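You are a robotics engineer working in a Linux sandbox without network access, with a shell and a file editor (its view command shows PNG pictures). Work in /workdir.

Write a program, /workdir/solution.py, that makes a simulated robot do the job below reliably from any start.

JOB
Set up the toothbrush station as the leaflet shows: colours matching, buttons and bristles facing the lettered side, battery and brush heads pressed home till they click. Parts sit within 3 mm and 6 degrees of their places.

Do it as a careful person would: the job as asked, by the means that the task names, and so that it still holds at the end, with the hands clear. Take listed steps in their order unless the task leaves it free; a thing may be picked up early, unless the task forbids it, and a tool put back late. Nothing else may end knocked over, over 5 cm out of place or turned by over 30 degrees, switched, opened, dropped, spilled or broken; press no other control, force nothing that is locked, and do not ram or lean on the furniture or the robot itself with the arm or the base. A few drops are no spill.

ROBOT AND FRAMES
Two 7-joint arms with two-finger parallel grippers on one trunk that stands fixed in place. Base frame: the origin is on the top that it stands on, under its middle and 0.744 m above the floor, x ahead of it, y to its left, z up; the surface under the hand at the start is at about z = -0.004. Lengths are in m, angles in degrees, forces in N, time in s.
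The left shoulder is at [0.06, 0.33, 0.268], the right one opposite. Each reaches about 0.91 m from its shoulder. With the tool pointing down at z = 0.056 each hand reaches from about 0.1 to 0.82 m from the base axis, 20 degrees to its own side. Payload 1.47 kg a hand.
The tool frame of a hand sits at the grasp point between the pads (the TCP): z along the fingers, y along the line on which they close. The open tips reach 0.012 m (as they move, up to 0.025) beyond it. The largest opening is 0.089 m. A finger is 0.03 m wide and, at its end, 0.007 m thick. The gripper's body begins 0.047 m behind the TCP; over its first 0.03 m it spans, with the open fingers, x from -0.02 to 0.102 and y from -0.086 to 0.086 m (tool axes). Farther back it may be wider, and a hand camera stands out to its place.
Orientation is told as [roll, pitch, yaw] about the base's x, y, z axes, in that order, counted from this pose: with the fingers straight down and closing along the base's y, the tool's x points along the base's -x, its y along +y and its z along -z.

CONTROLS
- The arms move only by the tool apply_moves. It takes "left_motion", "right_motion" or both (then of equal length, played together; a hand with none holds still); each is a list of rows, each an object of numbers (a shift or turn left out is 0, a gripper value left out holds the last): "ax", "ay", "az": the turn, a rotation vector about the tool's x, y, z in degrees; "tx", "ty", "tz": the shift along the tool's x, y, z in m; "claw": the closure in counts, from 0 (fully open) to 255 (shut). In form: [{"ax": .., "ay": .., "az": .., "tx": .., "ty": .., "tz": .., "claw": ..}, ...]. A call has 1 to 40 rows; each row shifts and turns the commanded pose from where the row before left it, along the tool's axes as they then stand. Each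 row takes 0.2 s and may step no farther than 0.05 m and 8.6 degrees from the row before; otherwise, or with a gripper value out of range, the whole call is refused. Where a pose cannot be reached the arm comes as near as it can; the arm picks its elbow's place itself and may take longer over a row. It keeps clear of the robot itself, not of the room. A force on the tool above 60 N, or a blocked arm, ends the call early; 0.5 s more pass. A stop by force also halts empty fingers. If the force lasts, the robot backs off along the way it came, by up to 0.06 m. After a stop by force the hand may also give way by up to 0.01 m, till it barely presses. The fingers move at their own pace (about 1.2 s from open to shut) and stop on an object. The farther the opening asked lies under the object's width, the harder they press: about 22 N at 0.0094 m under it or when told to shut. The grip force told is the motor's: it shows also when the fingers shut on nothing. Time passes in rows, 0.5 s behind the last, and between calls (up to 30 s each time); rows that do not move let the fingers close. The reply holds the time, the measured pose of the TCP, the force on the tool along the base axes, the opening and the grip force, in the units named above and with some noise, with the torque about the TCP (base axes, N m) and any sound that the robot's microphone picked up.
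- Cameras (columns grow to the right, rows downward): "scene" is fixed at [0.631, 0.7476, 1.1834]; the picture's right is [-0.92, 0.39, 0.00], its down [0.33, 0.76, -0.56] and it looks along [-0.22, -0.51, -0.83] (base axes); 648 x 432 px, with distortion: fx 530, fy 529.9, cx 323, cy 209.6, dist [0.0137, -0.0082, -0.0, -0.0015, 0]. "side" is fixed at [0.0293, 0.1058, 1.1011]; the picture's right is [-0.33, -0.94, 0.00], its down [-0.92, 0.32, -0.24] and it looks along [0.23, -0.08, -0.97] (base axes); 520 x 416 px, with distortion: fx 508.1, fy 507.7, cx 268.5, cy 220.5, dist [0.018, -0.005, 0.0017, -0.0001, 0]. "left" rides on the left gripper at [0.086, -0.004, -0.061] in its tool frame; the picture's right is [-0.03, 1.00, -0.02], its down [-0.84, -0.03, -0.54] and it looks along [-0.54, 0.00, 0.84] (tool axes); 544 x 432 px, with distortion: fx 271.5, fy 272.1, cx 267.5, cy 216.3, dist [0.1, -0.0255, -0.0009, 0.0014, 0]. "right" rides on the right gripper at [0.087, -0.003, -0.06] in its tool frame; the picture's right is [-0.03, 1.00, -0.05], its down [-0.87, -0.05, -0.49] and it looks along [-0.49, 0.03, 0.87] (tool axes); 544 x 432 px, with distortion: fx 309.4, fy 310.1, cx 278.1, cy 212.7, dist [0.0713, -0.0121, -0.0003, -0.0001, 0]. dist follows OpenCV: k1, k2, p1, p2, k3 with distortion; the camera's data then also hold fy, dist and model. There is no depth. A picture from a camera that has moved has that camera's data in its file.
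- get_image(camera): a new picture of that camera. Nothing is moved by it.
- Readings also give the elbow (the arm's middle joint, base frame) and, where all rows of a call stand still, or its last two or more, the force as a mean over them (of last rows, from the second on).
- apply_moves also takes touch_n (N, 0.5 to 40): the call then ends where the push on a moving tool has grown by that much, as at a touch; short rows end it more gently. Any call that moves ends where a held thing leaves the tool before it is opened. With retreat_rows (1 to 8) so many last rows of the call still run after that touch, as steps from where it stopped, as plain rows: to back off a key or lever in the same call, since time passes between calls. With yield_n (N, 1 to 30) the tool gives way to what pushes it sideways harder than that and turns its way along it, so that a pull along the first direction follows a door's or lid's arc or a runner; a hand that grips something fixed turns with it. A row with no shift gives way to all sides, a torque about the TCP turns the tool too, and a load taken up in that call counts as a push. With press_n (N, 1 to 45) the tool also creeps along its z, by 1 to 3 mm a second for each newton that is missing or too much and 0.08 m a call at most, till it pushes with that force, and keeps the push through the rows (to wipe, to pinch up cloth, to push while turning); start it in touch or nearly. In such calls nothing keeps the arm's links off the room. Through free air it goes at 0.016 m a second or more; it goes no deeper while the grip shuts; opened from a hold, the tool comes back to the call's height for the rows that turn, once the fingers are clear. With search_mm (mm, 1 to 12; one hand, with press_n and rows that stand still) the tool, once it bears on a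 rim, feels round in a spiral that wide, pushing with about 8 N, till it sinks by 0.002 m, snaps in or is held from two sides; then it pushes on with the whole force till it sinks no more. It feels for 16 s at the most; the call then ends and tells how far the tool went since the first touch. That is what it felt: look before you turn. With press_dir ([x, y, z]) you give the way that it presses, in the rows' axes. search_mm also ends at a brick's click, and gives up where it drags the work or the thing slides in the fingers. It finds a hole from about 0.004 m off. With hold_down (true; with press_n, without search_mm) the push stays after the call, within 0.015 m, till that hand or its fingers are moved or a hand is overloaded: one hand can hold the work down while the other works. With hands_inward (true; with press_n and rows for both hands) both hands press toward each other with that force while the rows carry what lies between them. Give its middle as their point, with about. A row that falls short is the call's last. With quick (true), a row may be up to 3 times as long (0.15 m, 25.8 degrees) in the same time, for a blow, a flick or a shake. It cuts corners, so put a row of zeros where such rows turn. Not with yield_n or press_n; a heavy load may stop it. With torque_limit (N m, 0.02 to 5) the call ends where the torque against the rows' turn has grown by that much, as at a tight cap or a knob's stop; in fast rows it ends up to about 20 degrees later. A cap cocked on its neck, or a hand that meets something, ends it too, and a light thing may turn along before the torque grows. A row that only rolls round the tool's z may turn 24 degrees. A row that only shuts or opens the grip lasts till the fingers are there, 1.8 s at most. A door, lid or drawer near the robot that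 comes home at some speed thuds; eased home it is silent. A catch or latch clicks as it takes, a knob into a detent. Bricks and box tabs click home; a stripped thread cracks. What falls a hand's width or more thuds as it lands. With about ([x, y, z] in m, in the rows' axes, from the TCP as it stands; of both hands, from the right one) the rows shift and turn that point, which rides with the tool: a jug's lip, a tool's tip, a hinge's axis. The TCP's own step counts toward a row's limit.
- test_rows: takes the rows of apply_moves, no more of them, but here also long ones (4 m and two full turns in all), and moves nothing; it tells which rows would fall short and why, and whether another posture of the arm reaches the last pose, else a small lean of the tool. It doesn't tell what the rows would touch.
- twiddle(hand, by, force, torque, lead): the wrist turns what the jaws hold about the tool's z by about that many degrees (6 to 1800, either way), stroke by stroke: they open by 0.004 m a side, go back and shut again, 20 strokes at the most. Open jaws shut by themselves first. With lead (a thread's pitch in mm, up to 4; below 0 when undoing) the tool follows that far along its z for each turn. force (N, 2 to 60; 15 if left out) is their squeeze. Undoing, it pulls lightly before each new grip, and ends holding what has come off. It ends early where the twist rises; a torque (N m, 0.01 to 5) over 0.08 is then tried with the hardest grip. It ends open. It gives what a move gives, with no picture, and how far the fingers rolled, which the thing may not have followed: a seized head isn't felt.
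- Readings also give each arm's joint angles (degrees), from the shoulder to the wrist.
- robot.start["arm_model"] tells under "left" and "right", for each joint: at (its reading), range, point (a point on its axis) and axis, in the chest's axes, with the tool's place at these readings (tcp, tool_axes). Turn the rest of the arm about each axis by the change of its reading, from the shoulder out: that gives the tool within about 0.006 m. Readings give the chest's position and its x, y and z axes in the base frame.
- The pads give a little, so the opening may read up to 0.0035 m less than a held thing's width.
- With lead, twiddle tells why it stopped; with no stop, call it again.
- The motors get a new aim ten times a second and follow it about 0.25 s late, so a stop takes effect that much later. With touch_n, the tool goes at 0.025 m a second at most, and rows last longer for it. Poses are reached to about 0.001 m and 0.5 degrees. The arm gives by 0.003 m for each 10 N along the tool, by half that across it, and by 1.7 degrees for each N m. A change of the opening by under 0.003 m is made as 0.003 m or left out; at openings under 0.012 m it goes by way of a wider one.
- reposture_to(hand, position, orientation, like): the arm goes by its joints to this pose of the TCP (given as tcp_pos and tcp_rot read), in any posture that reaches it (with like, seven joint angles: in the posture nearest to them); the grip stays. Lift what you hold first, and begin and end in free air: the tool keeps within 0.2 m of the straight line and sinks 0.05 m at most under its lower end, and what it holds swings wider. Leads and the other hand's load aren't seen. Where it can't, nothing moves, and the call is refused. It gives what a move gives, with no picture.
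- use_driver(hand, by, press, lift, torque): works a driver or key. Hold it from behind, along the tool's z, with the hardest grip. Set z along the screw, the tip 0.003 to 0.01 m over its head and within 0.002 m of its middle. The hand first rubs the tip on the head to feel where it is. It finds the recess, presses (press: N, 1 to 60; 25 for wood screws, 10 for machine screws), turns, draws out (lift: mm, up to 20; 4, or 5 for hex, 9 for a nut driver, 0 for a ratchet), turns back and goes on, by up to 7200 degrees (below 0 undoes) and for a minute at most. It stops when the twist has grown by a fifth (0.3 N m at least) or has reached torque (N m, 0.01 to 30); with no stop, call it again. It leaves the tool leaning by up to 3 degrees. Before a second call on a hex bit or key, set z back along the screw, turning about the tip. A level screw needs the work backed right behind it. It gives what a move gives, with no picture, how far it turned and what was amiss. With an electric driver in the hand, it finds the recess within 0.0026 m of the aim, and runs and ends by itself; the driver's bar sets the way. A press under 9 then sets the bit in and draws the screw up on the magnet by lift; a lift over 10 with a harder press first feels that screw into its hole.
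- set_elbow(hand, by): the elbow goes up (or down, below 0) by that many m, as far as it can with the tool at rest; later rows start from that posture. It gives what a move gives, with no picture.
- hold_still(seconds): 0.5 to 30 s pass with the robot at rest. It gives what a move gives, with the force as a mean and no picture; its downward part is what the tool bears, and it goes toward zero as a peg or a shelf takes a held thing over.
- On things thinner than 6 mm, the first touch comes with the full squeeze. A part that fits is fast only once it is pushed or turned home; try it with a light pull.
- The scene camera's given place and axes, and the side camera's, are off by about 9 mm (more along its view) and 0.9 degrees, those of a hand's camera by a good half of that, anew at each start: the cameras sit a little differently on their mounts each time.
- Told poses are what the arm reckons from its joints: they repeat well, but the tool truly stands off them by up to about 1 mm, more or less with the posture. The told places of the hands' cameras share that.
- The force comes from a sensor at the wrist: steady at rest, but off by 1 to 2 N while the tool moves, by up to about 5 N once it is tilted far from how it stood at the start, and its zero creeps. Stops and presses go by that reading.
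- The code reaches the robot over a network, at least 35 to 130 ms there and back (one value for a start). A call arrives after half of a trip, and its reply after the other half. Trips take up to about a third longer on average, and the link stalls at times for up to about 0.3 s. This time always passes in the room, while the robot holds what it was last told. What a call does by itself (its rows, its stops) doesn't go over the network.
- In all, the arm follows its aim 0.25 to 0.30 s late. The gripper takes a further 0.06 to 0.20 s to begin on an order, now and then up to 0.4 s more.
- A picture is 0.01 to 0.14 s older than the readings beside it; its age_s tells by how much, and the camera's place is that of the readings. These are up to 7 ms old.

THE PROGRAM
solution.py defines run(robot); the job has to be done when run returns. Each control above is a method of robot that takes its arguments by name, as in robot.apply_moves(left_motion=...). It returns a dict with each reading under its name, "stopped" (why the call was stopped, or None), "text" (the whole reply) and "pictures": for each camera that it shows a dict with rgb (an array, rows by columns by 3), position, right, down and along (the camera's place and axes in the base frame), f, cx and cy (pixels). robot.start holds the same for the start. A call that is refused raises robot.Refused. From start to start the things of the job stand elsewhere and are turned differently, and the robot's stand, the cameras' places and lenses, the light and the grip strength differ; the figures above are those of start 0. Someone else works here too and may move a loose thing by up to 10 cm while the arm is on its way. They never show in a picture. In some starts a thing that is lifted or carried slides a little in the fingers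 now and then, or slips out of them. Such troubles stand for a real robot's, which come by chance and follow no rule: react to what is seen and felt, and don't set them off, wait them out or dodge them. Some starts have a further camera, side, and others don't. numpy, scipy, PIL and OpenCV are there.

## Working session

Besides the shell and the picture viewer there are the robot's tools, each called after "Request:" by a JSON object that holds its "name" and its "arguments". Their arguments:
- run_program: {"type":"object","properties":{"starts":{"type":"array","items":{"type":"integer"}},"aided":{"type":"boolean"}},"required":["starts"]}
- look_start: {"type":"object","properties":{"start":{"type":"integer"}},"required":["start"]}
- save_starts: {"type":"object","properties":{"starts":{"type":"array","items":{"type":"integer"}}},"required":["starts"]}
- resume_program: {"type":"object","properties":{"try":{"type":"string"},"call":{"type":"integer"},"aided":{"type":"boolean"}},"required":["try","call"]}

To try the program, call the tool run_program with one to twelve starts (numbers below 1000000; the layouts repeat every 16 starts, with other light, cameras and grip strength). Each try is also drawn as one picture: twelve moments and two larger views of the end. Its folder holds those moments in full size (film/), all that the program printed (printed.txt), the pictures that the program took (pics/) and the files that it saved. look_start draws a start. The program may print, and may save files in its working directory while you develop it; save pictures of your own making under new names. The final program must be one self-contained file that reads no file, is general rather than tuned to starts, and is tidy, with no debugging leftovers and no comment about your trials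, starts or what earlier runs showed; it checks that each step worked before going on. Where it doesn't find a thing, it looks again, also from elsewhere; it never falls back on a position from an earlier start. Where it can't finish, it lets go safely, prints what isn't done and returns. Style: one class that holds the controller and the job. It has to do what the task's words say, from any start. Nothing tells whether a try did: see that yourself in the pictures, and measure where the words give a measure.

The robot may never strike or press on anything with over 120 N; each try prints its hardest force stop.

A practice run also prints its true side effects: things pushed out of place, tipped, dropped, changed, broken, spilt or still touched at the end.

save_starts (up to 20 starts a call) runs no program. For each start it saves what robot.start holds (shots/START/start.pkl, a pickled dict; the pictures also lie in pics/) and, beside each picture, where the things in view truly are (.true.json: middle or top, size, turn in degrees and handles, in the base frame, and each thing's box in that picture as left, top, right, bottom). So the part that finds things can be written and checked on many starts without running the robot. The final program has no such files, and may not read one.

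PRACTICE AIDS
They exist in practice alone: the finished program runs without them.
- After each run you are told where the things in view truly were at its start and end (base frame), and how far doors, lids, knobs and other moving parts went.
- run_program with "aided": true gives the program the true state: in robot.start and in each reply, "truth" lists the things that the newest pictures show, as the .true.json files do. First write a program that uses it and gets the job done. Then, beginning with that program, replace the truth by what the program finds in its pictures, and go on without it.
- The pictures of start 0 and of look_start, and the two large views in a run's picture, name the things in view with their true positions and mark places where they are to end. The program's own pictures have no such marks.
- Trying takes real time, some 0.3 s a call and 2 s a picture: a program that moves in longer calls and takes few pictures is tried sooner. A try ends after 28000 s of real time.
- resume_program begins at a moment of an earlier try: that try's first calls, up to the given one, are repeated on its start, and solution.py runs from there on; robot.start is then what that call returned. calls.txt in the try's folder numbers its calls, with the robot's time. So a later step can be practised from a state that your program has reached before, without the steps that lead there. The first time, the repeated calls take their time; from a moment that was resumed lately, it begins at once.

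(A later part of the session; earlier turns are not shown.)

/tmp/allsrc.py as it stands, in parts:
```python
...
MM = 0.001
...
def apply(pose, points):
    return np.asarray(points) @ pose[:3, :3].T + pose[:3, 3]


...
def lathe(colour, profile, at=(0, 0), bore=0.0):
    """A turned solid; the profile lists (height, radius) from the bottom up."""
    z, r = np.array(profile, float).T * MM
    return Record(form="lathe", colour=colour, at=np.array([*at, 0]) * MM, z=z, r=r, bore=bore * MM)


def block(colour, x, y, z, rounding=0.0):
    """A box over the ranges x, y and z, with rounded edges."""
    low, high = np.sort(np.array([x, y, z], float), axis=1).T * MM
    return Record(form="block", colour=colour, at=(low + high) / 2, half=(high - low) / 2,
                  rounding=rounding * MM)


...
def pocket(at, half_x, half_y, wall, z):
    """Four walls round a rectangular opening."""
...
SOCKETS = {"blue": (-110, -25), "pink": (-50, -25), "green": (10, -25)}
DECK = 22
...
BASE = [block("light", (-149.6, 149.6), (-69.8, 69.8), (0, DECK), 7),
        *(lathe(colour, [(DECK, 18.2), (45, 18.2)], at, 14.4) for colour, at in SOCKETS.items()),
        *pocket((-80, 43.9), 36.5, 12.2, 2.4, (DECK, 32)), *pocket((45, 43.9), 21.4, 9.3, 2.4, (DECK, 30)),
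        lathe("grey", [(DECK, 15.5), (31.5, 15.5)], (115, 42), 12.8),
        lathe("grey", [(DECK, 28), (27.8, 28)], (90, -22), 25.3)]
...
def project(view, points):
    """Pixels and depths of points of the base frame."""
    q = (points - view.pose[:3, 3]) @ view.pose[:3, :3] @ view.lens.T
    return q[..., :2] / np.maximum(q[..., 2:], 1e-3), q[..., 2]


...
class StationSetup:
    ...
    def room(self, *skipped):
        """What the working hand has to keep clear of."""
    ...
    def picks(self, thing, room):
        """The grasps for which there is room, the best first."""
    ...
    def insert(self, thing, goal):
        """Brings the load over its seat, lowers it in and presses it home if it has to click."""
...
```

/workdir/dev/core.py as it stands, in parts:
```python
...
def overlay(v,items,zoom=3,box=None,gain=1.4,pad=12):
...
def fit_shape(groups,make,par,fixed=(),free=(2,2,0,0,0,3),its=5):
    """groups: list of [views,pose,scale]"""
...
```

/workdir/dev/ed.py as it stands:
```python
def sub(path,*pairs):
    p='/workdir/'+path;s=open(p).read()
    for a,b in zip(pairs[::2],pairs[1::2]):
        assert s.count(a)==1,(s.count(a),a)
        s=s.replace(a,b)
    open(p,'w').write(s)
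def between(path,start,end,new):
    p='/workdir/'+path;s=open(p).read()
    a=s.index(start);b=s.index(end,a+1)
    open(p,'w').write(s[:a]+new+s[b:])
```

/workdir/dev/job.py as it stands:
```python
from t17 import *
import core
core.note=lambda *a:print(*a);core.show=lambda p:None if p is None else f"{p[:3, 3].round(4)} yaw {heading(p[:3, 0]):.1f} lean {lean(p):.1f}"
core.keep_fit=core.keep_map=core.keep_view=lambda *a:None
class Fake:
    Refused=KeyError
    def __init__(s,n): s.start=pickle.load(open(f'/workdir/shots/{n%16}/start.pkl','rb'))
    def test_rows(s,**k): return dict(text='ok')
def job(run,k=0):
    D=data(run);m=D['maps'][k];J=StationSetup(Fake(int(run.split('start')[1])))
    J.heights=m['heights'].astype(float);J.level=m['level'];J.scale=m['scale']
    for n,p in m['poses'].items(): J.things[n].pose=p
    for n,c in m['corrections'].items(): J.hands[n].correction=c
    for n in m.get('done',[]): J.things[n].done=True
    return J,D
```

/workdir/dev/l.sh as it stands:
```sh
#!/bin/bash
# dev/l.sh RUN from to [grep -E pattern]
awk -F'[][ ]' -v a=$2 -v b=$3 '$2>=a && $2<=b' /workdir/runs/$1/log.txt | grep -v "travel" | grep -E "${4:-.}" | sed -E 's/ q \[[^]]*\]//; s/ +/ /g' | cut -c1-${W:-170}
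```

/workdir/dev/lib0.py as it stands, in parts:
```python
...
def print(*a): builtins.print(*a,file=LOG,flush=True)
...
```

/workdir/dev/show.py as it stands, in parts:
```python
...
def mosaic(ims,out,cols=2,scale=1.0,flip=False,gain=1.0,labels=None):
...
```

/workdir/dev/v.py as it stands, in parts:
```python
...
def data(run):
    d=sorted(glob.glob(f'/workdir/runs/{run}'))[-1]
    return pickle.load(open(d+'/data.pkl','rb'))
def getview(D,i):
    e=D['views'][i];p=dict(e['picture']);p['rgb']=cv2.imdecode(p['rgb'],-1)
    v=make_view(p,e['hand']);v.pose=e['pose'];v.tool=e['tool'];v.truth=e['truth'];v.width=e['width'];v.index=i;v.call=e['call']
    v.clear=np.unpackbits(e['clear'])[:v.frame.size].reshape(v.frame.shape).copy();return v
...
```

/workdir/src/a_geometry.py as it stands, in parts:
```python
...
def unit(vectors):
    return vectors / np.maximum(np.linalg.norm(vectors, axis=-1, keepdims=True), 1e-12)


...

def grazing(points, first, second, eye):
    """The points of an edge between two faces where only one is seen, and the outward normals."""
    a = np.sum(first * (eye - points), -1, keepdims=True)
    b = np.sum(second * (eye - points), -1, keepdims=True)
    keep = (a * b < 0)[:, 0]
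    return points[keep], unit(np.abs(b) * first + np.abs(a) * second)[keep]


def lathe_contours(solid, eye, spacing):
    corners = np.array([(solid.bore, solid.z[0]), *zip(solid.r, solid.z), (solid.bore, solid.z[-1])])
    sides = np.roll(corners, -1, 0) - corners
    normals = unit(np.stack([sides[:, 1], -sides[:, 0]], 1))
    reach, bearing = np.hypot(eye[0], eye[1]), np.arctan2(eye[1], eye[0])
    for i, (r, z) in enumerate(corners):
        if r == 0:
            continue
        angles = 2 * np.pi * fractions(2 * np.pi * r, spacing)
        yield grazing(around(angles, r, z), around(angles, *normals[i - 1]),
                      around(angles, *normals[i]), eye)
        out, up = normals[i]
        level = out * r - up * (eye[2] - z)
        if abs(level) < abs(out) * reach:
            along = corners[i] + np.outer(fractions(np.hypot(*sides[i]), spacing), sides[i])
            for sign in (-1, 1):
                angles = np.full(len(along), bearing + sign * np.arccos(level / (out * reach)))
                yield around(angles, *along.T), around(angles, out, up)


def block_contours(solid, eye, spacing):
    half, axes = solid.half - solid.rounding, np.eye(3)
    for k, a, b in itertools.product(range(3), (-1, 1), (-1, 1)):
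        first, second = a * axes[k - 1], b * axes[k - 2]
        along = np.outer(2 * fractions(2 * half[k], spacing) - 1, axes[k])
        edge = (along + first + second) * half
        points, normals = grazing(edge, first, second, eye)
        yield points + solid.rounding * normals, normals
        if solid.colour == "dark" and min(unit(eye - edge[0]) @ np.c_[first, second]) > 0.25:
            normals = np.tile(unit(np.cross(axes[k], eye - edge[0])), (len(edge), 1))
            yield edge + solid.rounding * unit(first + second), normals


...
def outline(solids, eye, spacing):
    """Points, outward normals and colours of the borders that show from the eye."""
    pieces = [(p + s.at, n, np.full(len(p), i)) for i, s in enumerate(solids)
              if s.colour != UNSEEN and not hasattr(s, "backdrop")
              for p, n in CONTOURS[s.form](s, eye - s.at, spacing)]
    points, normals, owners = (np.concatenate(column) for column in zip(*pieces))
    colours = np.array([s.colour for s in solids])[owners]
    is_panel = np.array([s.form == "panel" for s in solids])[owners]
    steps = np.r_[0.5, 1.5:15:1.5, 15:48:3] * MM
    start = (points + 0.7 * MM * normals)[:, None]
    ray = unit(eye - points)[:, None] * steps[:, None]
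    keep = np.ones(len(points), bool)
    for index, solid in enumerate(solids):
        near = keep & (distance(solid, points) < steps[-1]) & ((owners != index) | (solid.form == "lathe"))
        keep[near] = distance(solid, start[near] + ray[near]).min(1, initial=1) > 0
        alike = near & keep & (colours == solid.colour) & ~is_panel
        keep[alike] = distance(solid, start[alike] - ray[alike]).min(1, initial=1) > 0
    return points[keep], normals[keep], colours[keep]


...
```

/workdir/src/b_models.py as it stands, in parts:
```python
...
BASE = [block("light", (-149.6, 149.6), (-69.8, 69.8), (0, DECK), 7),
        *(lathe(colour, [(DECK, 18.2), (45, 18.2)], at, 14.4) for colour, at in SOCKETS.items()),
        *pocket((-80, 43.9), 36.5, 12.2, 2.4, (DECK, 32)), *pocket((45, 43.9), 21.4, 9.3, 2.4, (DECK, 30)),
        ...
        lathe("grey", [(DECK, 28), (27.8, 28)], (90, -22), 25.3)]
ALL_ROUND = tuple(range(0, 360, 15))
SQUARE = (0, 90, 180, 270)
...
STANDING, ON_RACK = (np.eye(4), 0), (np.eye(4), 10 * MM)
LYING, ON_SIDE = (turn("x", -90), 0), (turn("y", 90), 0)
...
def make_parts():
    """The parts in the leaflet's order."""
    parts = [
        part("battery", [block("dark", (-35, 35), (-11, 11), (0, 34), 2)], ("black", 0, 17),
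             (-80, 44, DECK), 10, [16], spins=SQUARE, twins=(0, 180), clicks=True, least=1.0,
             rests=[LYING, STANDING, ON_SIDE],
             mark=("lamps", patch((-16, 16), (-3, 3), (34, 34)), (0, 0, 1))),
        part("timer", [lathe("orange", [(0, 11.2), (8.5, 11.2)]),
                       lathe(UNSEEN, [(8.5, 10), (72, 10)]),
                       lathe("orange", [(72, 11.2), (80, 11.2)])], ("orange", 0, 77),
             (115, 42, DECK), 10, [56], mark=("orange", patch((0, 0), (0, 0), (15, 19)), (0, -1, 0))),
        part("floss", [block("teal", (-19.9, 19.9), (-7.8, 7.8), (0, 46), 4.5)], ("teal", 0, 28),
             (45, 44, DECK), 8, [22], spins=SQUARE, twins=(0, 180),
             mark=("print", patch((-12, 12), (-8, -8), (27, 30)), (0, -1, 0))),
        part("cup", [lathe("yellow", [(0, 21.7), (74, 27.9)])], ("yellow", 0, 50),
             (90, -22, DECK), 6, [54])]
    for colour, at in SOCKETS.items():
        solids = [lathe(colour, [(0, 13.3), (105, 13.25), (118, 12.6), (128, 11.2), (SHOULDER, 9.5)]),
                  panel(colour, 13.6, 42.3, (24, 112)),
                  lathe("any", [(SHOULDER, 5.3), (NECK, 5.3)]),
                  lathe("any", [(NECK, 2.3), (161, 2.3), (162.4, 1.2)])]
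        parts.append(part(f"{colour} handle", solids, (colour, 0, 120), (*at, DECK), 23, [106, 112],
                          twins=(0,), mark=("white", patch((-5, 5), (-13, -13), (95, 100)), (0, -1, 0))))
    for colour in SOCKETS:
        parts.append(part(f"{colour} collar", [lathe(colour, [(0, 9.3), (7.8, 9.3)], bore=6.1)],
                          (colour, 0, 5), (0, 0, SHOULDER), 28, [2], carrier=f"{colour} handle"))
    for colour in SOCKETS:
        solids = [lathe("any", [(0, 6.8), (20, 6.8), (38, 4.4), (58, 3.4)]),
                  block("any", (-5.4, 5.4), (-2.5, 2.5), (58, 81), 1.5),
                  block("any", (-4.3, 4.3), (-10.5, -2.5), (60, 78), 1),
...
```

```bash
cd /workdir && cat > /tmp/a.py <<'E'
import sys; sys.path.insert(0,'/workdir/dev')
from v import *
D=data('010_start1');m=D['maps'][1];B=m['poses']['base'];s=m['scale'];ims=[]
for i in range(14,20):
    v=getview(D,i);v.pose=v.told@m['corrections'][v.hand]
    x,y=project(v,apply(B,np.array([45,44,28])*MM*s))[0].astype(int)
    if 50<x<490 and 50<y<380: ims.append(overlay(v,[(BASE,B,s)],zoom=-420,box=[x-50,y-50,x+50,y+50],gain=1.2))
mosaic(ims[:3],'/workdir/viz/v.png',cols=3)
E
python /tmp/a.py
```

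```text
(no output)
```

View /workdir/viz/v.png

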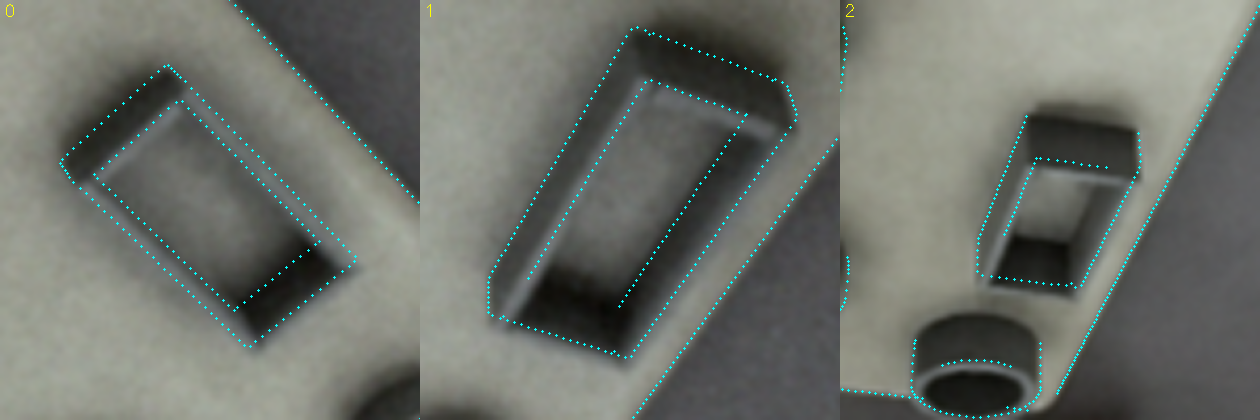

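```bash
cd /workdir && cat > /tmp/a.py <<'E'
import sys; sys.path.insert(0,'/workdir/dev')
from t17 import *
G=[]
for r in ('010_start0','010_start1','010_start3','010_start8'):
    D=data(r);m=D['maps'][1];B=m['poses']['base'];s=m['scale'];vs=[]
    for i in range(14,20):
        v=getview(D,i);v.pose=v.told@m['corrections'][v.hand];vs.append(v)
    G.append([vs,B,s])
def make(p):
    return [block("light", (-149.6, 149.6), (-69.8, 69.8), (0, DECK), 7),
        *(lathe(colour, [(DECK, p.sr), (p.sh, p.sr)], at, p.sb) for colour, at in SOCKETS.items()),
        *pocket((-80, 44), p.bx, p.by, p.w, (DECK, p.bh)), *pocket((45, 44), p.fx, p.fy, p.w, (DECK, p.fh)),
        lathe("grey", [(DECK, p.tr), (p.th, p.tr)], (115, 42), p.tb),
        lathe("grey", [(DECK, p.cr), (p.ch, p.cr)], (90, -22), p.cb)]
par=fit_shape(G,make,dict(sr=18.2,sh=45,sb=14.4,bx=36.5,by=12.2,w=2.4,bh=32,fx=21.4,fy=9.3,fh=34,tr=15.5,th=32,tb=12.8,cr=28,ch=28,cb=25.3),free=(1,1,1,0,0,1),its=4)
ims=[]
for vs,B,s in G[1:2]:
  for v in vs:
    for at in ((45,44,28),(-80,44,28)):
      x,y=project(v,apply(B,np.array(at)*MM*s))[0].astype(int)
      if 70<x<470 and 70<y<360: ims.append(overlay(v,[(make(Record(**par)),B,s)],zoom=-400,box=[x-70,y-70,x+70,y+70],gain=1.2))
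mosaic(ims[:6],'/workdir/viz/v.png',cols=3)
E
time python /tmp/a.py
```

```text
{'sr': 18.34, 'sh': 44.81, 'sb': 14.23, 'bx': 35.29, 'by': 11.07, 'w': 3.56, 'bh': 28.64, 'fx': 20.35, 'fy': 8.33, 'fh': 28.87, 'tr': 15.5, 'th': 32.34, 'tb': 14.84, 'cr': 28.17, 'ch': 28.4, 'cb': 27.47} q 0.649
real	0m24.555s
user	0m24.699s
sys	0m0.714s
```

View /workdir/viz/v.png

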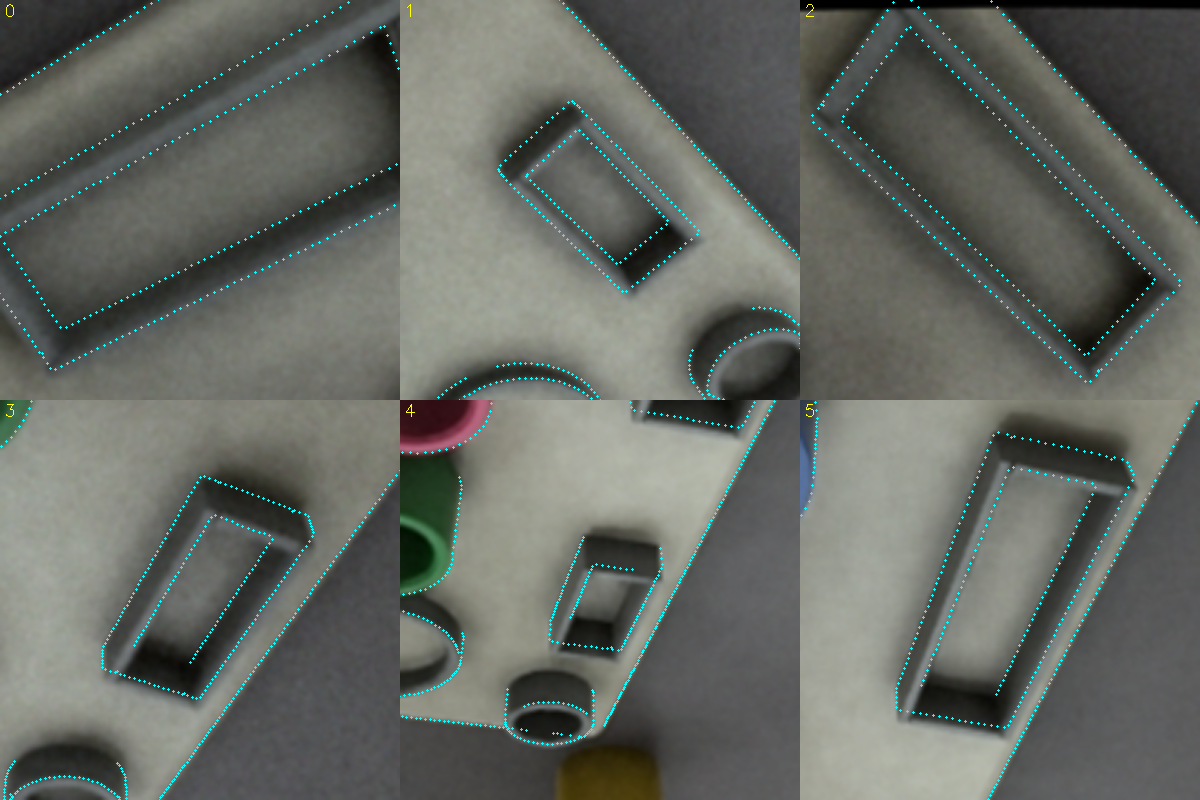

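```bash
cd /workdir && cat > /tmp/e.py <<'E'
import sys; sys.path.insert(0,'/workdir/dev')
from ed import *
between('src/a_geometry.py','def grazing(','def lathe_contours','''def grazing(solid, points, first, second, eye):
    """The points of an edge between two faces where only one shows, and the outward normals.

    Of a grey wall only the upright faces stand out from the deck.
    """
    a = np.sum(first * (eye - points), -1, keepdims=True)
    b = np.sum(second * (eye - points), -1, keepdims=True)
    shows = [(facing > 0) * (np.abs(other[..., 2:]) if solid.colour == "grey" else 1)
             for facing, other in ((a, second), (b, first))]
    keep = (shows[0] != shows[1])[:, 0]
    return points[keep], unit((shows[0] - shows[1]) * (a * second - b * first))[keep]


''')
sub('src/a_geometry.py','yield grazing(around','yield grazing(solid, around','grazing(edge,','grazing(solid, edge,',
'''    is_panel = np.array([s.form == "panel" for s in solids])[owners]''','''    merges = np.array([s.form != "panel" and s.colour != "grey" for s in solids])[owners]''','& ~is_panel','& merges')
E
python /tmp/e.py; time python /tmp/a.py
```

```text
{'sr': 18.33, 'sh': 44.86, 'sb': 14.24, 'bx': 35.87, 'by': 11.66, 'w': 3.23, 'bh': 34.25, 'fx': 20.73, 'fy': 8.81, 'fh': 34.13, 'tr': 15.33, 'th': 33.02, 'tb': 12.11, 'cr': 28.0, 'ch': 29.22, 'cb': 23.94} q 0.7
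real	0m26.568s
user	0m26.868s
sys	0m0.593s
```

View /workdir/viz/v.png

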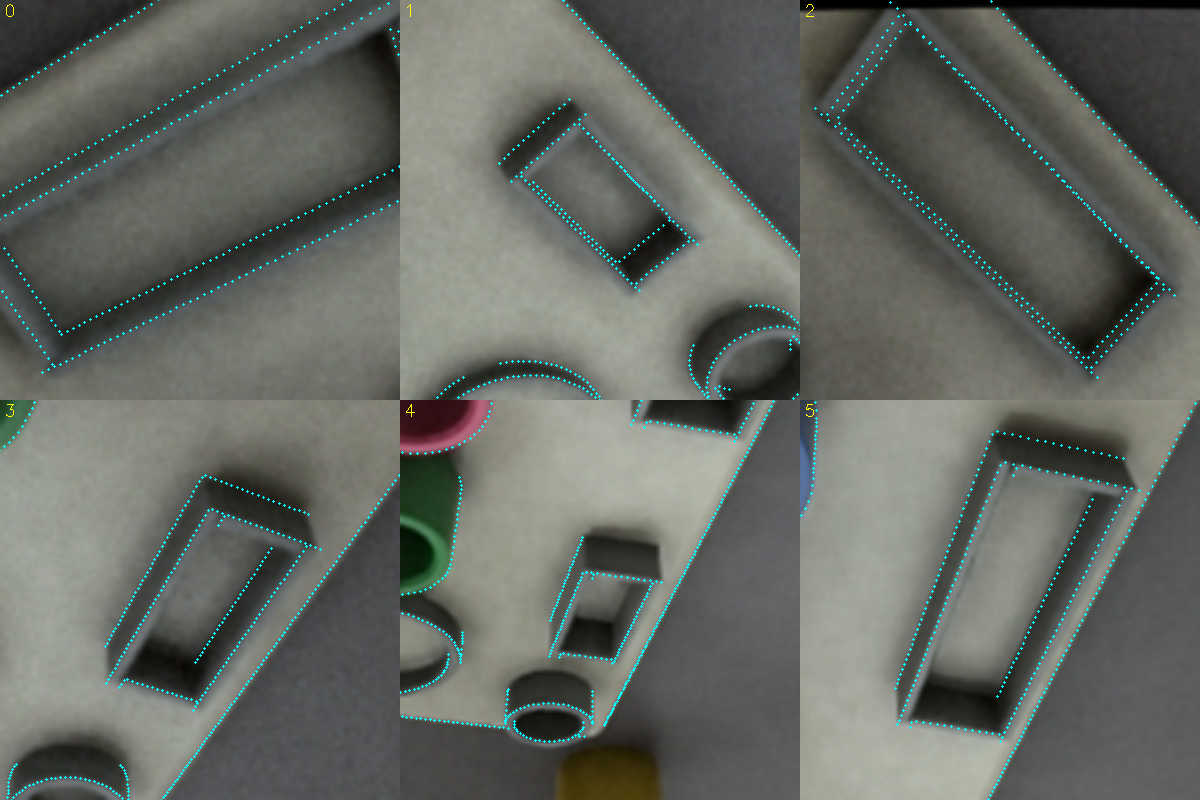

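```bash
cd /workdir && cat > /tmp/e.py <<'E'
import sys; sys.path.insert(0,'/workdir/dev')
from ed import *
between('src/b_models.py','        *(lathe(colour, [(DECK, 18.2)','ALL_ROUND =','''        *(lathe(colour, [(DECK, 18.3), (45, 18.3)], at, 14.3) for colour, at in SOCKETS.items()),
        *pocket((-80, 44), 35.9, 11.7, 3.2, (DECK, 34.2)), *pocket((45, 44), 20.7, 8.8, 3.2, (DECK, 34.2)),
        lathe("grey", [(DECK, 15.3), (33, 15.3)], (115, 42), 12.1),
        lathe("grey", [(DECK, 28), (29.2, 28)], (90, -22), 24)]
''')
sub('src/b_models.py','(-35, 35), (-11, 11), (0, 34), 2)','(-34.7, 34.7), (-10.7, 10.7), (0, 34), 1.6)','DECK), 10, [16]','DECK), 12, [20]',
'[(0, 11.2), (8.5, 11.2)]','[(0, 11.3), (7.9, 11.3)]','[(8.5, 10), (72, 10)]','[(7.9, 10), (70.7, 10)]','[(72, 11.2), (80, 11.2)]','[(70.7, 11.3), (78.4, 11.3)]','DECK), 10, [56]','DECK), 11, [56]',
'(-19.9, 19.9), (-7.8, 7.8), (0, 46), 4.5)','(-19.3, 19.3), (-7.6, 7.6), (0, 45.4), 3.3)','DECK), 8, [22], spins=SQUARE, twins=(0, 180),','DECK), 12, [23], spins=SQUARE, twins=(0, 180), rests=[STANDING, LYING, ON_SIDE],',
'lathe("yellow", [(0, 21.7), (74, 27.9)])','lathe("any", [(0, 23), (74.3, 28)])','DECK), 6, [54]','DECK), 7, [54]','[106, 112]','[96, 102]')
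E
python /tmp/e.py; dev/l.sh 010_start8 60 125 "search|TROUBLE|truth batt" | tail -22; python - <<'E'
import sys; sys.path.insert(0,'/workdir/dev')
from v import *
D=data('010_start8');print([(i,v['call']) for i,v in enumerate(D['views'][18:30],18)])
ims=[getview(D,i).image for i in (20,21,22)]
D=data('010_start0');ims+=[getview(D,i).image for i in (20,21)]
mosaic(ims,'/workdir/viz/v.png',cols=3,gain=1.4)
E
```

```text
[60 76] search timer 1.28 [ 0.1903 -0.3605 -0.0026] yaw 0.0 lean 0.0
[60 76] search floss 1.57 [ 0.3677 -0.0362 -0.0026] yaw 79.5 lean 0.0
[60 76] search cup 0.93 [ 0.4528 -0.3229 -0.0026] yaw 0.0 lean 0.0
[60 76] search blue handle 1.24 [ 0.5408 0.31 -0.0026] yaw -93.1 lean 0.0
[60 76] search pink handle 1.33 [ 0.3553 0.0893 -0.0026] yaw -59.2 lean 0.0
[60 76] search green handle 1.26 [ 0.5087 0.2302 -0.0026] yaw -85.9 lean 0.0
[60 76] search blue collar 1.06 [ 0.443 0.3071 -0.0026] yaw 0.0 lean 0.0
[60 76] search pink collar 1.28 [ 0.4553 0.081 -0.0026] yaw 0.0 lean 0.0
[60 76] search green collar 0.98 [ 0.4101 0.3111 -0.0026] yaw 0.0 lean 0.0
[60 76] search blue handle's head 1.23 [ 0.3431 -0.317 0.0072] yaw -77.4 lean 0.0
[60 76] search pink handle's head 1.18 [ 0.3355 -0.2345 0.0072] yaw -94.0 lean 0.0
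[60 76] search green handle's head 1.18 [ 0.3351 -0.2838 0.0072] yaw -116.1 lean 0.0
[60 76] search battery 1.21 [ 0.4047 -0.3592 0.0082] yaw 135.3 lean 90.0
[92 157] search battery 1.0 None
[100 174] search battery 1.12 [ 0.4041 -0.3593 0.0098] yaw 135.5 lean 90.0
[108 193] search battery 1.0 None
[116 210] search battery 1.06 [ 0.4043 -0.3592 0.0098] yaw 135.5 lean 90.0
[124 228] search battery 1.04 [ 0.4041 -0.359 0.0098] yaw 136.2 lean 90.0
[124 228] TROUBLE ['battery'] there is no room to take it persist>move_on>plan
[(18, 79), (19, 82), (20, 89), (21, 92), (22, 97), (23, 100), (24, 105), (25, 108), (26, 113), (27, 116), (28, 121), (29, 124)]
```

View /workdir/viz/v.png

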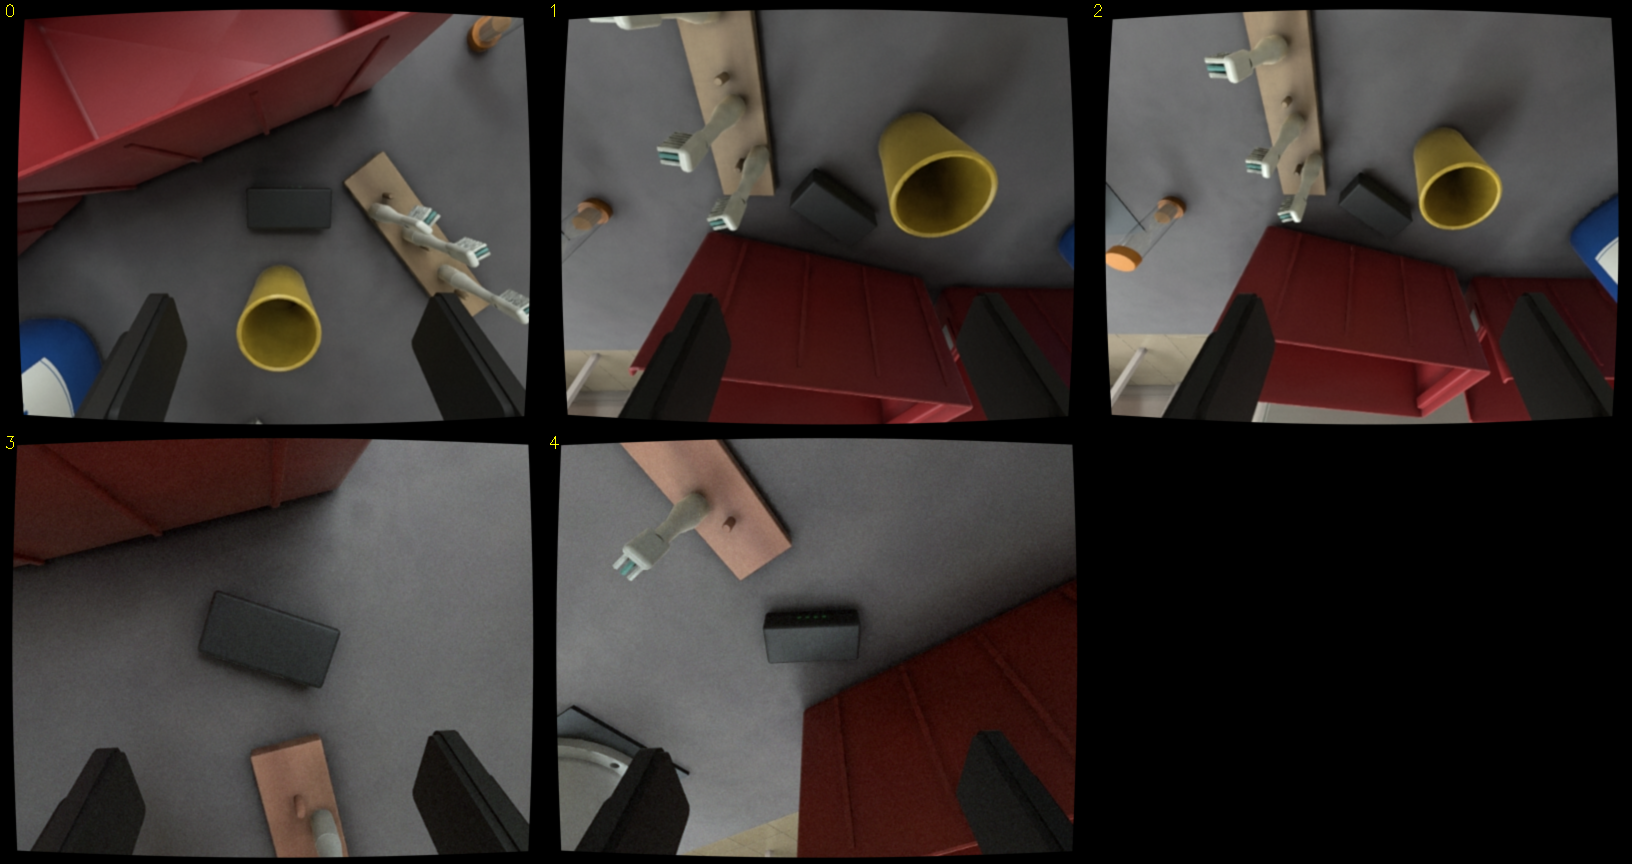

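```bash
cd /workdir && python - <<'E'
import sys; sys.path.insert(0,'/workdir/dev')
from job import *
J,D=job('010_start8',1);J.hand=J.hands['right'];b=J.things['battery']
for skip in ([],['cup'],["blue handle's head"],['cup',"blue handle's head"]):
    p=J.picks(b,J.room(b,*[J.things[n] for n in skip]));print(skip,[(round(x.cost,1),x.pitch,round(x.spin),round(x.opening,3)) for x in p[:6]])
E
python dev/v.py 010_start8 map 1
```

```text
[] []
['cup'] [(np.float64(3.4), -30, 13, np.float64(0.086)), (np.float64(3.8), -30, 13, np.float64(0.077)), (np.float64(4.7), 42, -167, np.float64(0.086)), (np.float64(5.2), 42, -167, np.float64(0.077)), (np.float64(6.6), 30, -167, np.float64(0.086)), (np.float64(7.0), 30, -167, np.float64(0.077))]
["blue handle's head"] []
['cup', "blue handle's head"] [(np.float64(2.5), -15, 13, np.float64(0.086)), (np.float64(2.8), -15, 13, np.float64(0.077)), (np.float64(3.3), -30, 13, np.float64(0.086)), (np.float64(3.8), -30, 13, np.float64(0.077)), (np.float64(4.7), 42, -167, np.float64(0.086)), (np.float64(5.2), 42, -167, np.float64(0.077))]
```

View /workdir/viz/v.png

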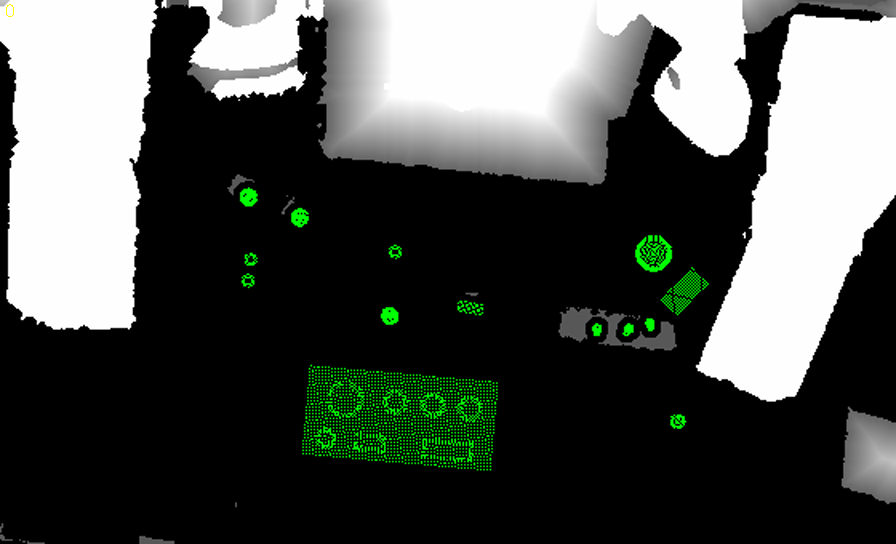

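```bash
cd /workdir && dev/l.sh 010_start3 740 1050 "truth brush|TROUBLE|search green h|thud" | head -40; dev/l.sh 010_start0 420 480 "truth|TROUBLE|search green h"; dev/l.sh 010_start8 670 735 "truth|TROUBLE|search blue c|thud"; python - <<'E'
import sys; sys.path.insert(0,'/workdir/dev')
from v import *
for r,a,b in (('010_start3',747,1050),('010_start0',424,480),('010_start8',677,735)):
    D=data(r);print(r,[(i,v['call']) for i,v in enumerate(D['views']) if a<=v['call']<=b],[(k,m['call']) for k,m in enumerate(D['maps'])])
E
```

```text
[747 1168] . apply r 16 [0.3812, -0.0745, 0.2808] [-0.2, 0.3, -23.4] F [-0.5, 0.4, -0.5] w 0.0 {'stopped': 'stopped in row 8 (right hand): the held thing left the tool;='
[753 1175] truth brush head [0.42, -0.152, 0.004] -147.0 94
[775 1223] truth brush head [0.5, -0.202, 0.059] -168.0 4
[783 1239] truth brush head [0.501, -0.199, 0.035] -168.0 0
[818 1304] TROUBLE ["blue handle's head"] it is not in sight persist>move_on>locate
[851 1350] search green handle's head 1.1 [ 0.5018 -0.2005 -0.0037] yaw -165.5 lean 0.0
[873 1403] truth brush head [0.435, 0.17, 0.226] -170.0 0
[875 1404] truth brush head [0.434, 0.17, 0.221] -170.0 0
[886 1420] truth brush head [0.434, 0.17, 0.193] -170.0 1
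[909 1464] truth brush head [0.378, 0.16, 0.226] -169.0 0
[911 1466] truth brush head [0.378, 0.159, 0.22] -169.0 0
[937 1507] truth brush head [0.379, 0.158, 0.197] -169.0 5
[946 1520] search green handle's head 0.95 None
[952 1533] search green handle's head 0.96 [ 0.5018 -0.2001 -0.0037] yaw -171.2 lean 0.0
[958 1544] search green handle's head 0.95 None
[964 1556] search green handle's head 1.0 [ 0.5015 -0.2002 -0.0037] yaw -170.9 lean 0.0
[970 1569] search green handle's head 0.95 None
[976 1582] search green handle's head 0.97 [ 0.5016 -0.2003 -0.0037] yaw -163.9 lean 0.0
[976 1582] TROUBLE ["green handle's head"] it is not in sight persist>move_on>locate
[1007 1629] search green handle's head 1.16 [ 0.5017 -0.2008 -0.0037] yaw -170.6 lean 0.0
[1019 1655] search green handle's head 0.95 None
[1025 1668] search green handle's head 0.98 [ 0.5018 -0.2004 -0.0037] yaw -163.2 lean 0.0
[1031 1683] search green handle's head 0.95 None
[1037 1696] search green handle's head 0.96 [ 0.5015 -0.2001 -0.0037] yaw -174.4 lean 0.0
[1043 1711] search green handle's head 0.95 None
[1049 1723] search green handle's head 0.97 [ 0.5016 -0.2002 -0.0037] yaw -172.2 lean 0.0
[1049 1723] TROUBLE ["green handle's head"] it is not in sight persist>move_on>locate
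[430 756] truth green toothbrush handle [0.22, 0.121, 0.029] 61.0 90
[430 756] truth sand timer [0.184, 0.1, 0.056] -111.0 21
[430 756] truth rinse cup [0.142, 0.223, 0.02] -112.0 86
[433 759] search green handle 0.8 None
[442 779] search green handle 0.8 None
[448 791] search green handle 0.8 None
[448 791] TROUBLE ['green handle'] it is not in sight persist>move_on>locate
[460 806] truth lid [0.73, -0.21, 0.263] -102.0 0
[479 826] search green handle 0.8 None
[479 826] search green handle's head 1.0 [ 0.3648 -0.1617 0.0069] yaw -105.2 lean 0.0
[479 826] TROUBLE ['green handle'] it is not in sight persist>move_on
[677 1240] . apply l 29 [0.2954, 0.0163, 0.232] [0.1, 0.0, 37.3] F [0.7, 0.8, -0.6] w 0.0 {'stopped': 'stopped in row 23 (left hand): the held thing left the tool;=', 'he
[688 1253] search blue collar 0.8 None
[694 1260] search blue collar 0.8 None
[700 1265] search blue collar 0.8 None
[700 1265] TROUBLE ['blue collar'] it is not in sight persist>move_on>locate
[732 1300] search blue collar 1.14 [ 0.2944 0.022 -0.001 ] yaw -0.0 lean 0.0
010_start3 [(177, 753), (178, 756), (179, 759), (180, 762), (181, 768), (182, 771), (183, 775), (184, 783), (185, 788), (186, 791), (187, 794), (188, 797), (189, 800), (190, 803), (191, 806), (192, 809), (193, 812), (194, 815), (195, 818), (196, 822), (197, 827), (198, 830), (199, 833), (200, 840), (201, 843), (202, 846), (203, 851), (204, 857), (205, 860), (206, 866), (207, 869), (208, 873), (209, 875), (210, 886), (211, 889), (212, 892), (213, 895), (214, 902), (215, 905), (216, 909), (217, 911), (218, 937), (219, 940), (220, 943), (221, 946), (222, 949), (223, 952), (224, 955), (225, 958), (226, 961), (227, 964), (228, 967), (229, 970), (230, 973), (231, 976), (232, 980), (233, 983), (234, 988), (235, 991), (236, 998), (237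, 1001), (238, 1004), (239, 1007), (240, 1016), (241, 1019), (242, 1022), (243, 1025), (244, 1028), (245, 1031), (246, 1034), (247, 1037), (248, 1040), (249, 1043), (250, 1046), (251, 1049)] [(0, 60), (1, 82), (2, 558), (3, 589), (4, 618), (5, 649), (6, 690), (7, 851), (8, 1007), (9, 1080), (10, 1133), (11, 1204), (12, 1275)]
010_start0 [(101, 430), (102, 433), (103, 437), (104, 442), (105, 445), (106, 448), (107, 454), (108, 457), (109, 460), (110, 463), (111, 470), (112, 473), (113, 476), (114, 479)] [(0, 60), (1, 82), (2, 479), (3, 510), (4, 539), (5, 570)]
010_start8 [(161, 683), (162, 688), (163, 691), (164, 694), (165, 697), (166, 700), (167, 704), (168, 709), (169, 712), (170, 715), (171, 723), (172, 726), (173, 729), (174, 732), (175, 735)] [(0, 60), (1, 82), (2, 213), (3, 732)]
```

```bash
cd /workdir && python - <<'E'
import sys; sys.path.insert(0,'/workdir/dev')
from v import *
D=data('010_start3');ims=[getview(D,i).image for i in (177,182,222)]
D=data('010_start0');ims+=[getview(D,i).image for i in (101,110)]
D=data('010_start8');ims+=[getview(D,i).image for i in (175,)]
mosaic(ims,'/workdir/viz/v.png',cols=3,gain=1.4)
E
dev/l.sh 010_start3 748 790 "PLAN|search|fit|gripped"
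```

```text
[756 1179] search blue handle's head 1.08 [ 0.3994 -0.1157 0.0028] yaw 115.2 lean 90.0
[762 1193] search blue handle's head 1.04 [ 0.3998 -0.1184 0.0027] yaw -148.3 lean 90.0
[764 1193] PLAN blue handle's head aside cost 4.5 pitch -30 spin 47 open 0.028 [ 0.5001 -0.2021 -0.0037] yaw -168.3 lean 0.0
[768 1213] fit 91 blue handle's head [181] q 0.62 sh 1.00 d [-0.1 -1.3 -0. ] [-0. -0.9 -0. ] [ 0.3997 -0.1196 0.0027] yaw -147.3 lean 90.0
[771 1216] gripped 0.0103 0.0081 view 182
[775 1223] fit 92 blue handle's head [183] q 0.30 sh 0.35 d [-0.6 0.5 -0.1] [-0.5 -0. -0. ] [ 0.5002 -0.2017 0.0206] yaw -168.1 lean 0.4
[775 1223] fit 93 blue handle's head [183] q 0.54 sh 0.44 d [-0.9 0.2 -2.3] [-4.3 -0. -0. ] [ 0.4998 -0.202 0.0184] yaw -168.1 lean 4.2
[788 1245] search blue handle's head 0.95 None
```

View /workdir/viz/v.png

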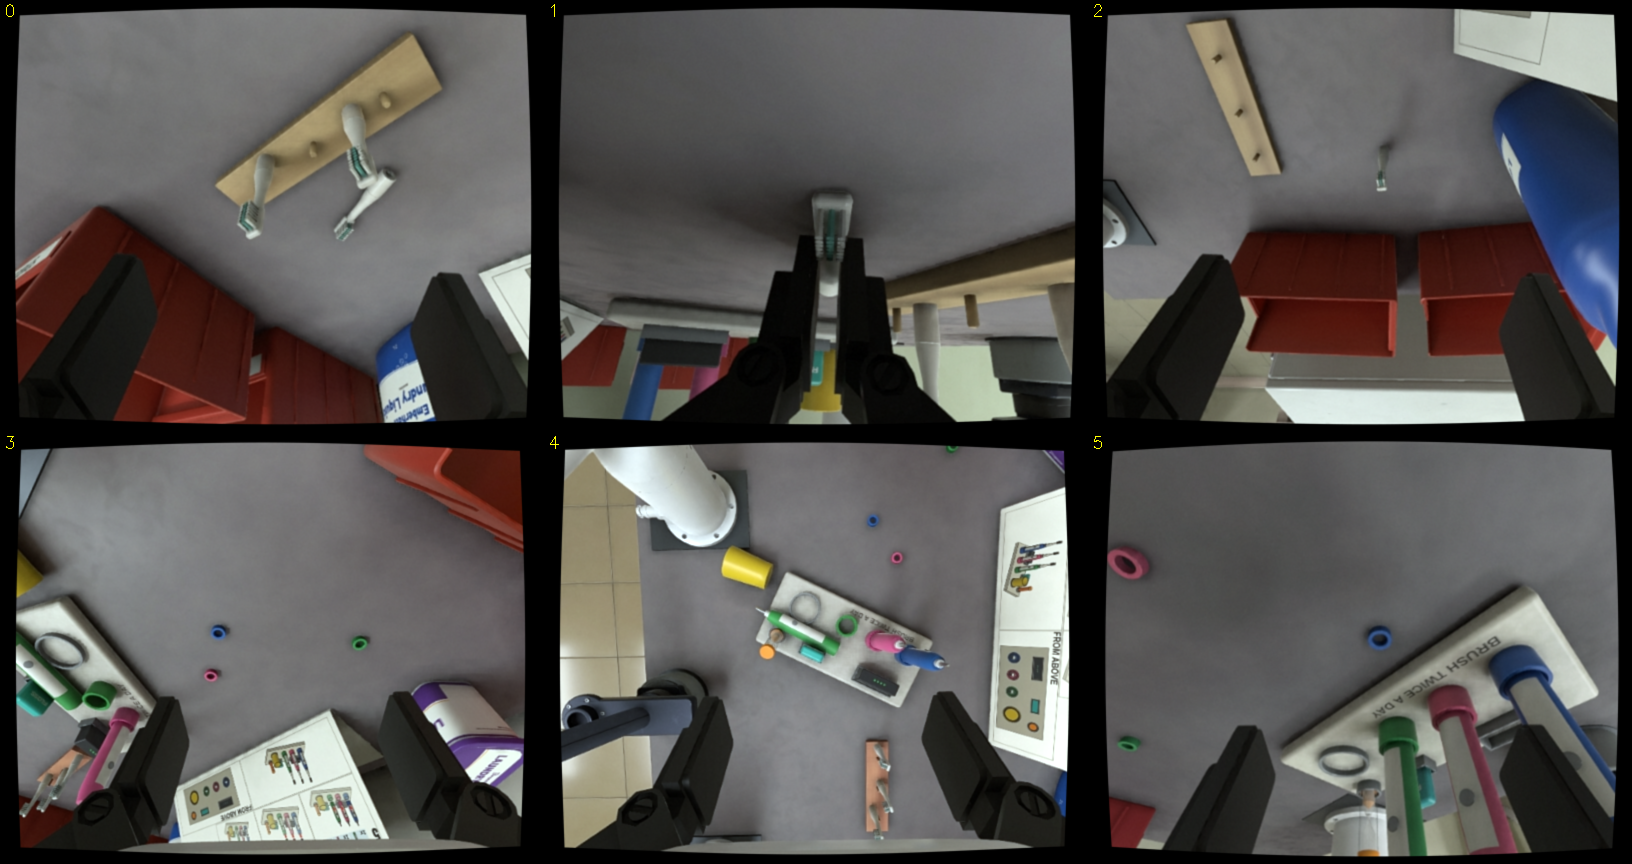

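```bash
cd /workdir && awk -F'[][ ]' '$2>=338 && $2<=372' runs/010_start8/log.txt | grep -vE "truth|fit" | sed -E 's/ +/ /g; s/F \[[^]]*\]//' | cut -c1-220; grep -c "repos" runs/010_*/log.txt; awk -F'[][ ]' '$2>=578 && $2<=583' runs/010_start0/log.txt | sed -E 's/ +/ /g; s/F \[[^]]*\]//' | cut -c1-260
```

```text
[338 668] . apply r 2 {'touch_n': 6} [0.1994, -0.3523, 0.075] [0.1, 30.1, 45.0]  w 0.0397 q [-26 -41 50 172 14 64 134] 
[339 669] . apply r 1 [0.1996, -0.3522, 0.0758] [0.1, 30.1, 45.0]  w 0.0221 q [-26 -42 50 172 14 65 134] 
[340 669] gripped 0.0219 0.0221 view 81
[341 670] . apply r 1 [0.1993, -0.3523, 0.1062] [0.0, 29.8, 45.0]  w 0.0221 q [-24 -48 45 170 13 73 131] 
[341 670] travel 0.1 0.26 drift 45.0 spin 334
[342 674] . apply r 6 [0.2346, -0.3166, 0.3099] [-0.1, 29.9, 45.0]  w 0.0221 q [-29 -50 34 137 2 106 126] 
[343 674] REFUSED reposture_to it found no way there; nothing moved
[343 674] TROUBLE ['timer'] it found no way there; nothing moved persist>move_on>insert>travel>reposture>call>call>_answer
[344 675] . apply r 1 [0.2349, -0.317, 0.3501] [-0.1, 29.8, 45.0]  w 0.0221 q [-30 -48 33 130 0 111 124] 
[344 675] travel 0.0 0.35 drift 52.0 spin 294
[345 679] . apply r 3 [0.234, -0.3168, 0.4004] [0.0, 29.9, 45.0]  w 0.0221 q [-32 -45 32 120 -3 118 122] 
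[346 685] . repos r 0 [0.5162, -0.1348, 0.2397] [0.0, 30.1, -15.0]  w 0.0221 q [ 14 27 2 79 14 100 -150] 
[348 686] . apply r 5 [0.4727, -0.1233, 0.1013] [0.1, 30.0, -15.1]  w 0.0221 q [ 15 27 4 103 15 76 -153] 
[350 687] . apply r 1 [0.4732, -0.1231, 0.0873] [0.0, 30.1, -15.1]  w 0.0221 q [ 15 28 4 103 15 75 -153] 
[351 690] . apply r 9 {'touch_n': 2.5} [0.4733, -0.1232, 0.0758] [0.0, 30.2, -15.0]  w 0.0221 q [ 17 29 2 103 16 74 -154] {'stopped': "stopped in row 9 (right hand): TOUCH"}
[352 691] . apply r 1 [0.4728, -0.1238, 0.0757] [0.0, 30.2, -15.0]  w 0.0355 q [ 17 29 2 104 16 74 -154] 
[353 692] . apply r 1 [0.4725, -0.1231, 0.1199] [0.0, 30.1, -15.0]  w 0.0355 q [ 16 25 3 102 15 79 -152] 
[354 693] . apply r 1 [0.4732, -0.1231, 0.1194] [-0.2, 30.3, -15.1]  w 0.089 q [ 16 26 3 101 15 79 -152] 
[354 693] travel 0.0 0.121 drift 3.0 spin -12
[356 697] . apply r 7 [0.439, -0.1131, 0.1495] [-0.3, -6.8, -15.0]  w 0.089 q [ 26 -3 6 136 -7 43 -128] 
[357 697] travel 0.0 0.149 drift 6.0 spin -60
[359 701] . apply r 10 [0.4558, -0.0976, 0.1493] [-0.3, -7.0, -75.0]  w 0.089 q [ 26 5 7 124 -9 54 -66] 
[360 701] search timer 1.31 [ 0.4602 -0.1197 -0.001 ] yaw 0.0 lean 0.0
[362 701] PLAN timer home cost 0.4 pitch 0 spin 120 open 0.04 [0.1645 0.19 0.0215] yaw 55.0 lean 0.0
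[363 708] . apply r 1 [0.4557, -0.0977, 0.1493] [-0.3, -7.0, -75.0]  w 0.04 q [ 26 5 7 124 -9 54 -66] 
[363 708] travel 0.0 0.149 drift 7.0 spin -69
[365 712] . apply r 12 [0.4602, -0.1202, 0.1224] [0.0, 0.1, -149.9]  w 0.04 q [ 25 5 3 130 0 45 -2] 
[367 715] . apply r 2 {'touch_n': 6} [0.461, -0.1195, 0.0792] [0.0, 0.0, -149.9]  w 0.04 q [ 25 10 3 131 -1 38 -2] 
[368 716] . apply r 1 [0.461, -0.1196, 0.0792] [0.0, 0.0, -149.9]  w 0.0221 q [ 25 10 3 131 -1 38 -2] 
[369 716] gripped 0.0219 0.0221 view 86
[370 717] . apply r 1 [0.4612, -0.1192, 0.109] [0.0, 0.0, -149.8]  w 0.0221 q [ 25 7 3 130 0 43 -2] 
[370 717] travel 0.0 0.263 drift 3.0 spin 55
[372 723] . apply r 18 [0.1641, 0.1897, 0.1231] [0.0, 0.1, -95.1]  w 0.0221 q [ 56 20 25 112 -10 51 1] 
runs/010_start0/log.txt:28
runs/010_start1/log.txt:27
runs/010_start3/log.txt:56
runs/010_start8/log.txt:54
[578 1024] . apply l 8 [0.564, 0.3442, 0.3749] [0.0, 28.1, -89.9]  w 0.0883 q [ 17 8 -6 87 -27 91 102] 
[579 1024] travel 0.0 0.375 drift 6.0 spin -11
[580 1024] test left hand would fall short: row 9 (row 9: the arm is stretched; short by 0.03 m and 0.0 degrees; no clear posture reaches the last pose from here; it does with the tool turned by [0.0, -13.0, -7.0] de
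[581 1026] . apply l 3 [0.5633, 0.344, 0.4252] [0.1, 28.1, -89.9]  w 0.0883 q [ 17 10 -6 76 -27 99 98] 
[582 1026] REFUSED reposture_to it found no way there; nothing moved
[582 1026] TROUBLE ['green handle'] it found no way there; nothing moved persist>move_on>overview>travel>reposture>call>call>_answer
[583 1026] . apply l 1 [0.5631, 0.3441, 0.4266] [0.1, 28.1, -89.8]  w 0.0883 q [ 17 10 -6 76 -27 99 98] 
[583 1026] travel 0.0 0.426 drift 6.0 spin -7
```

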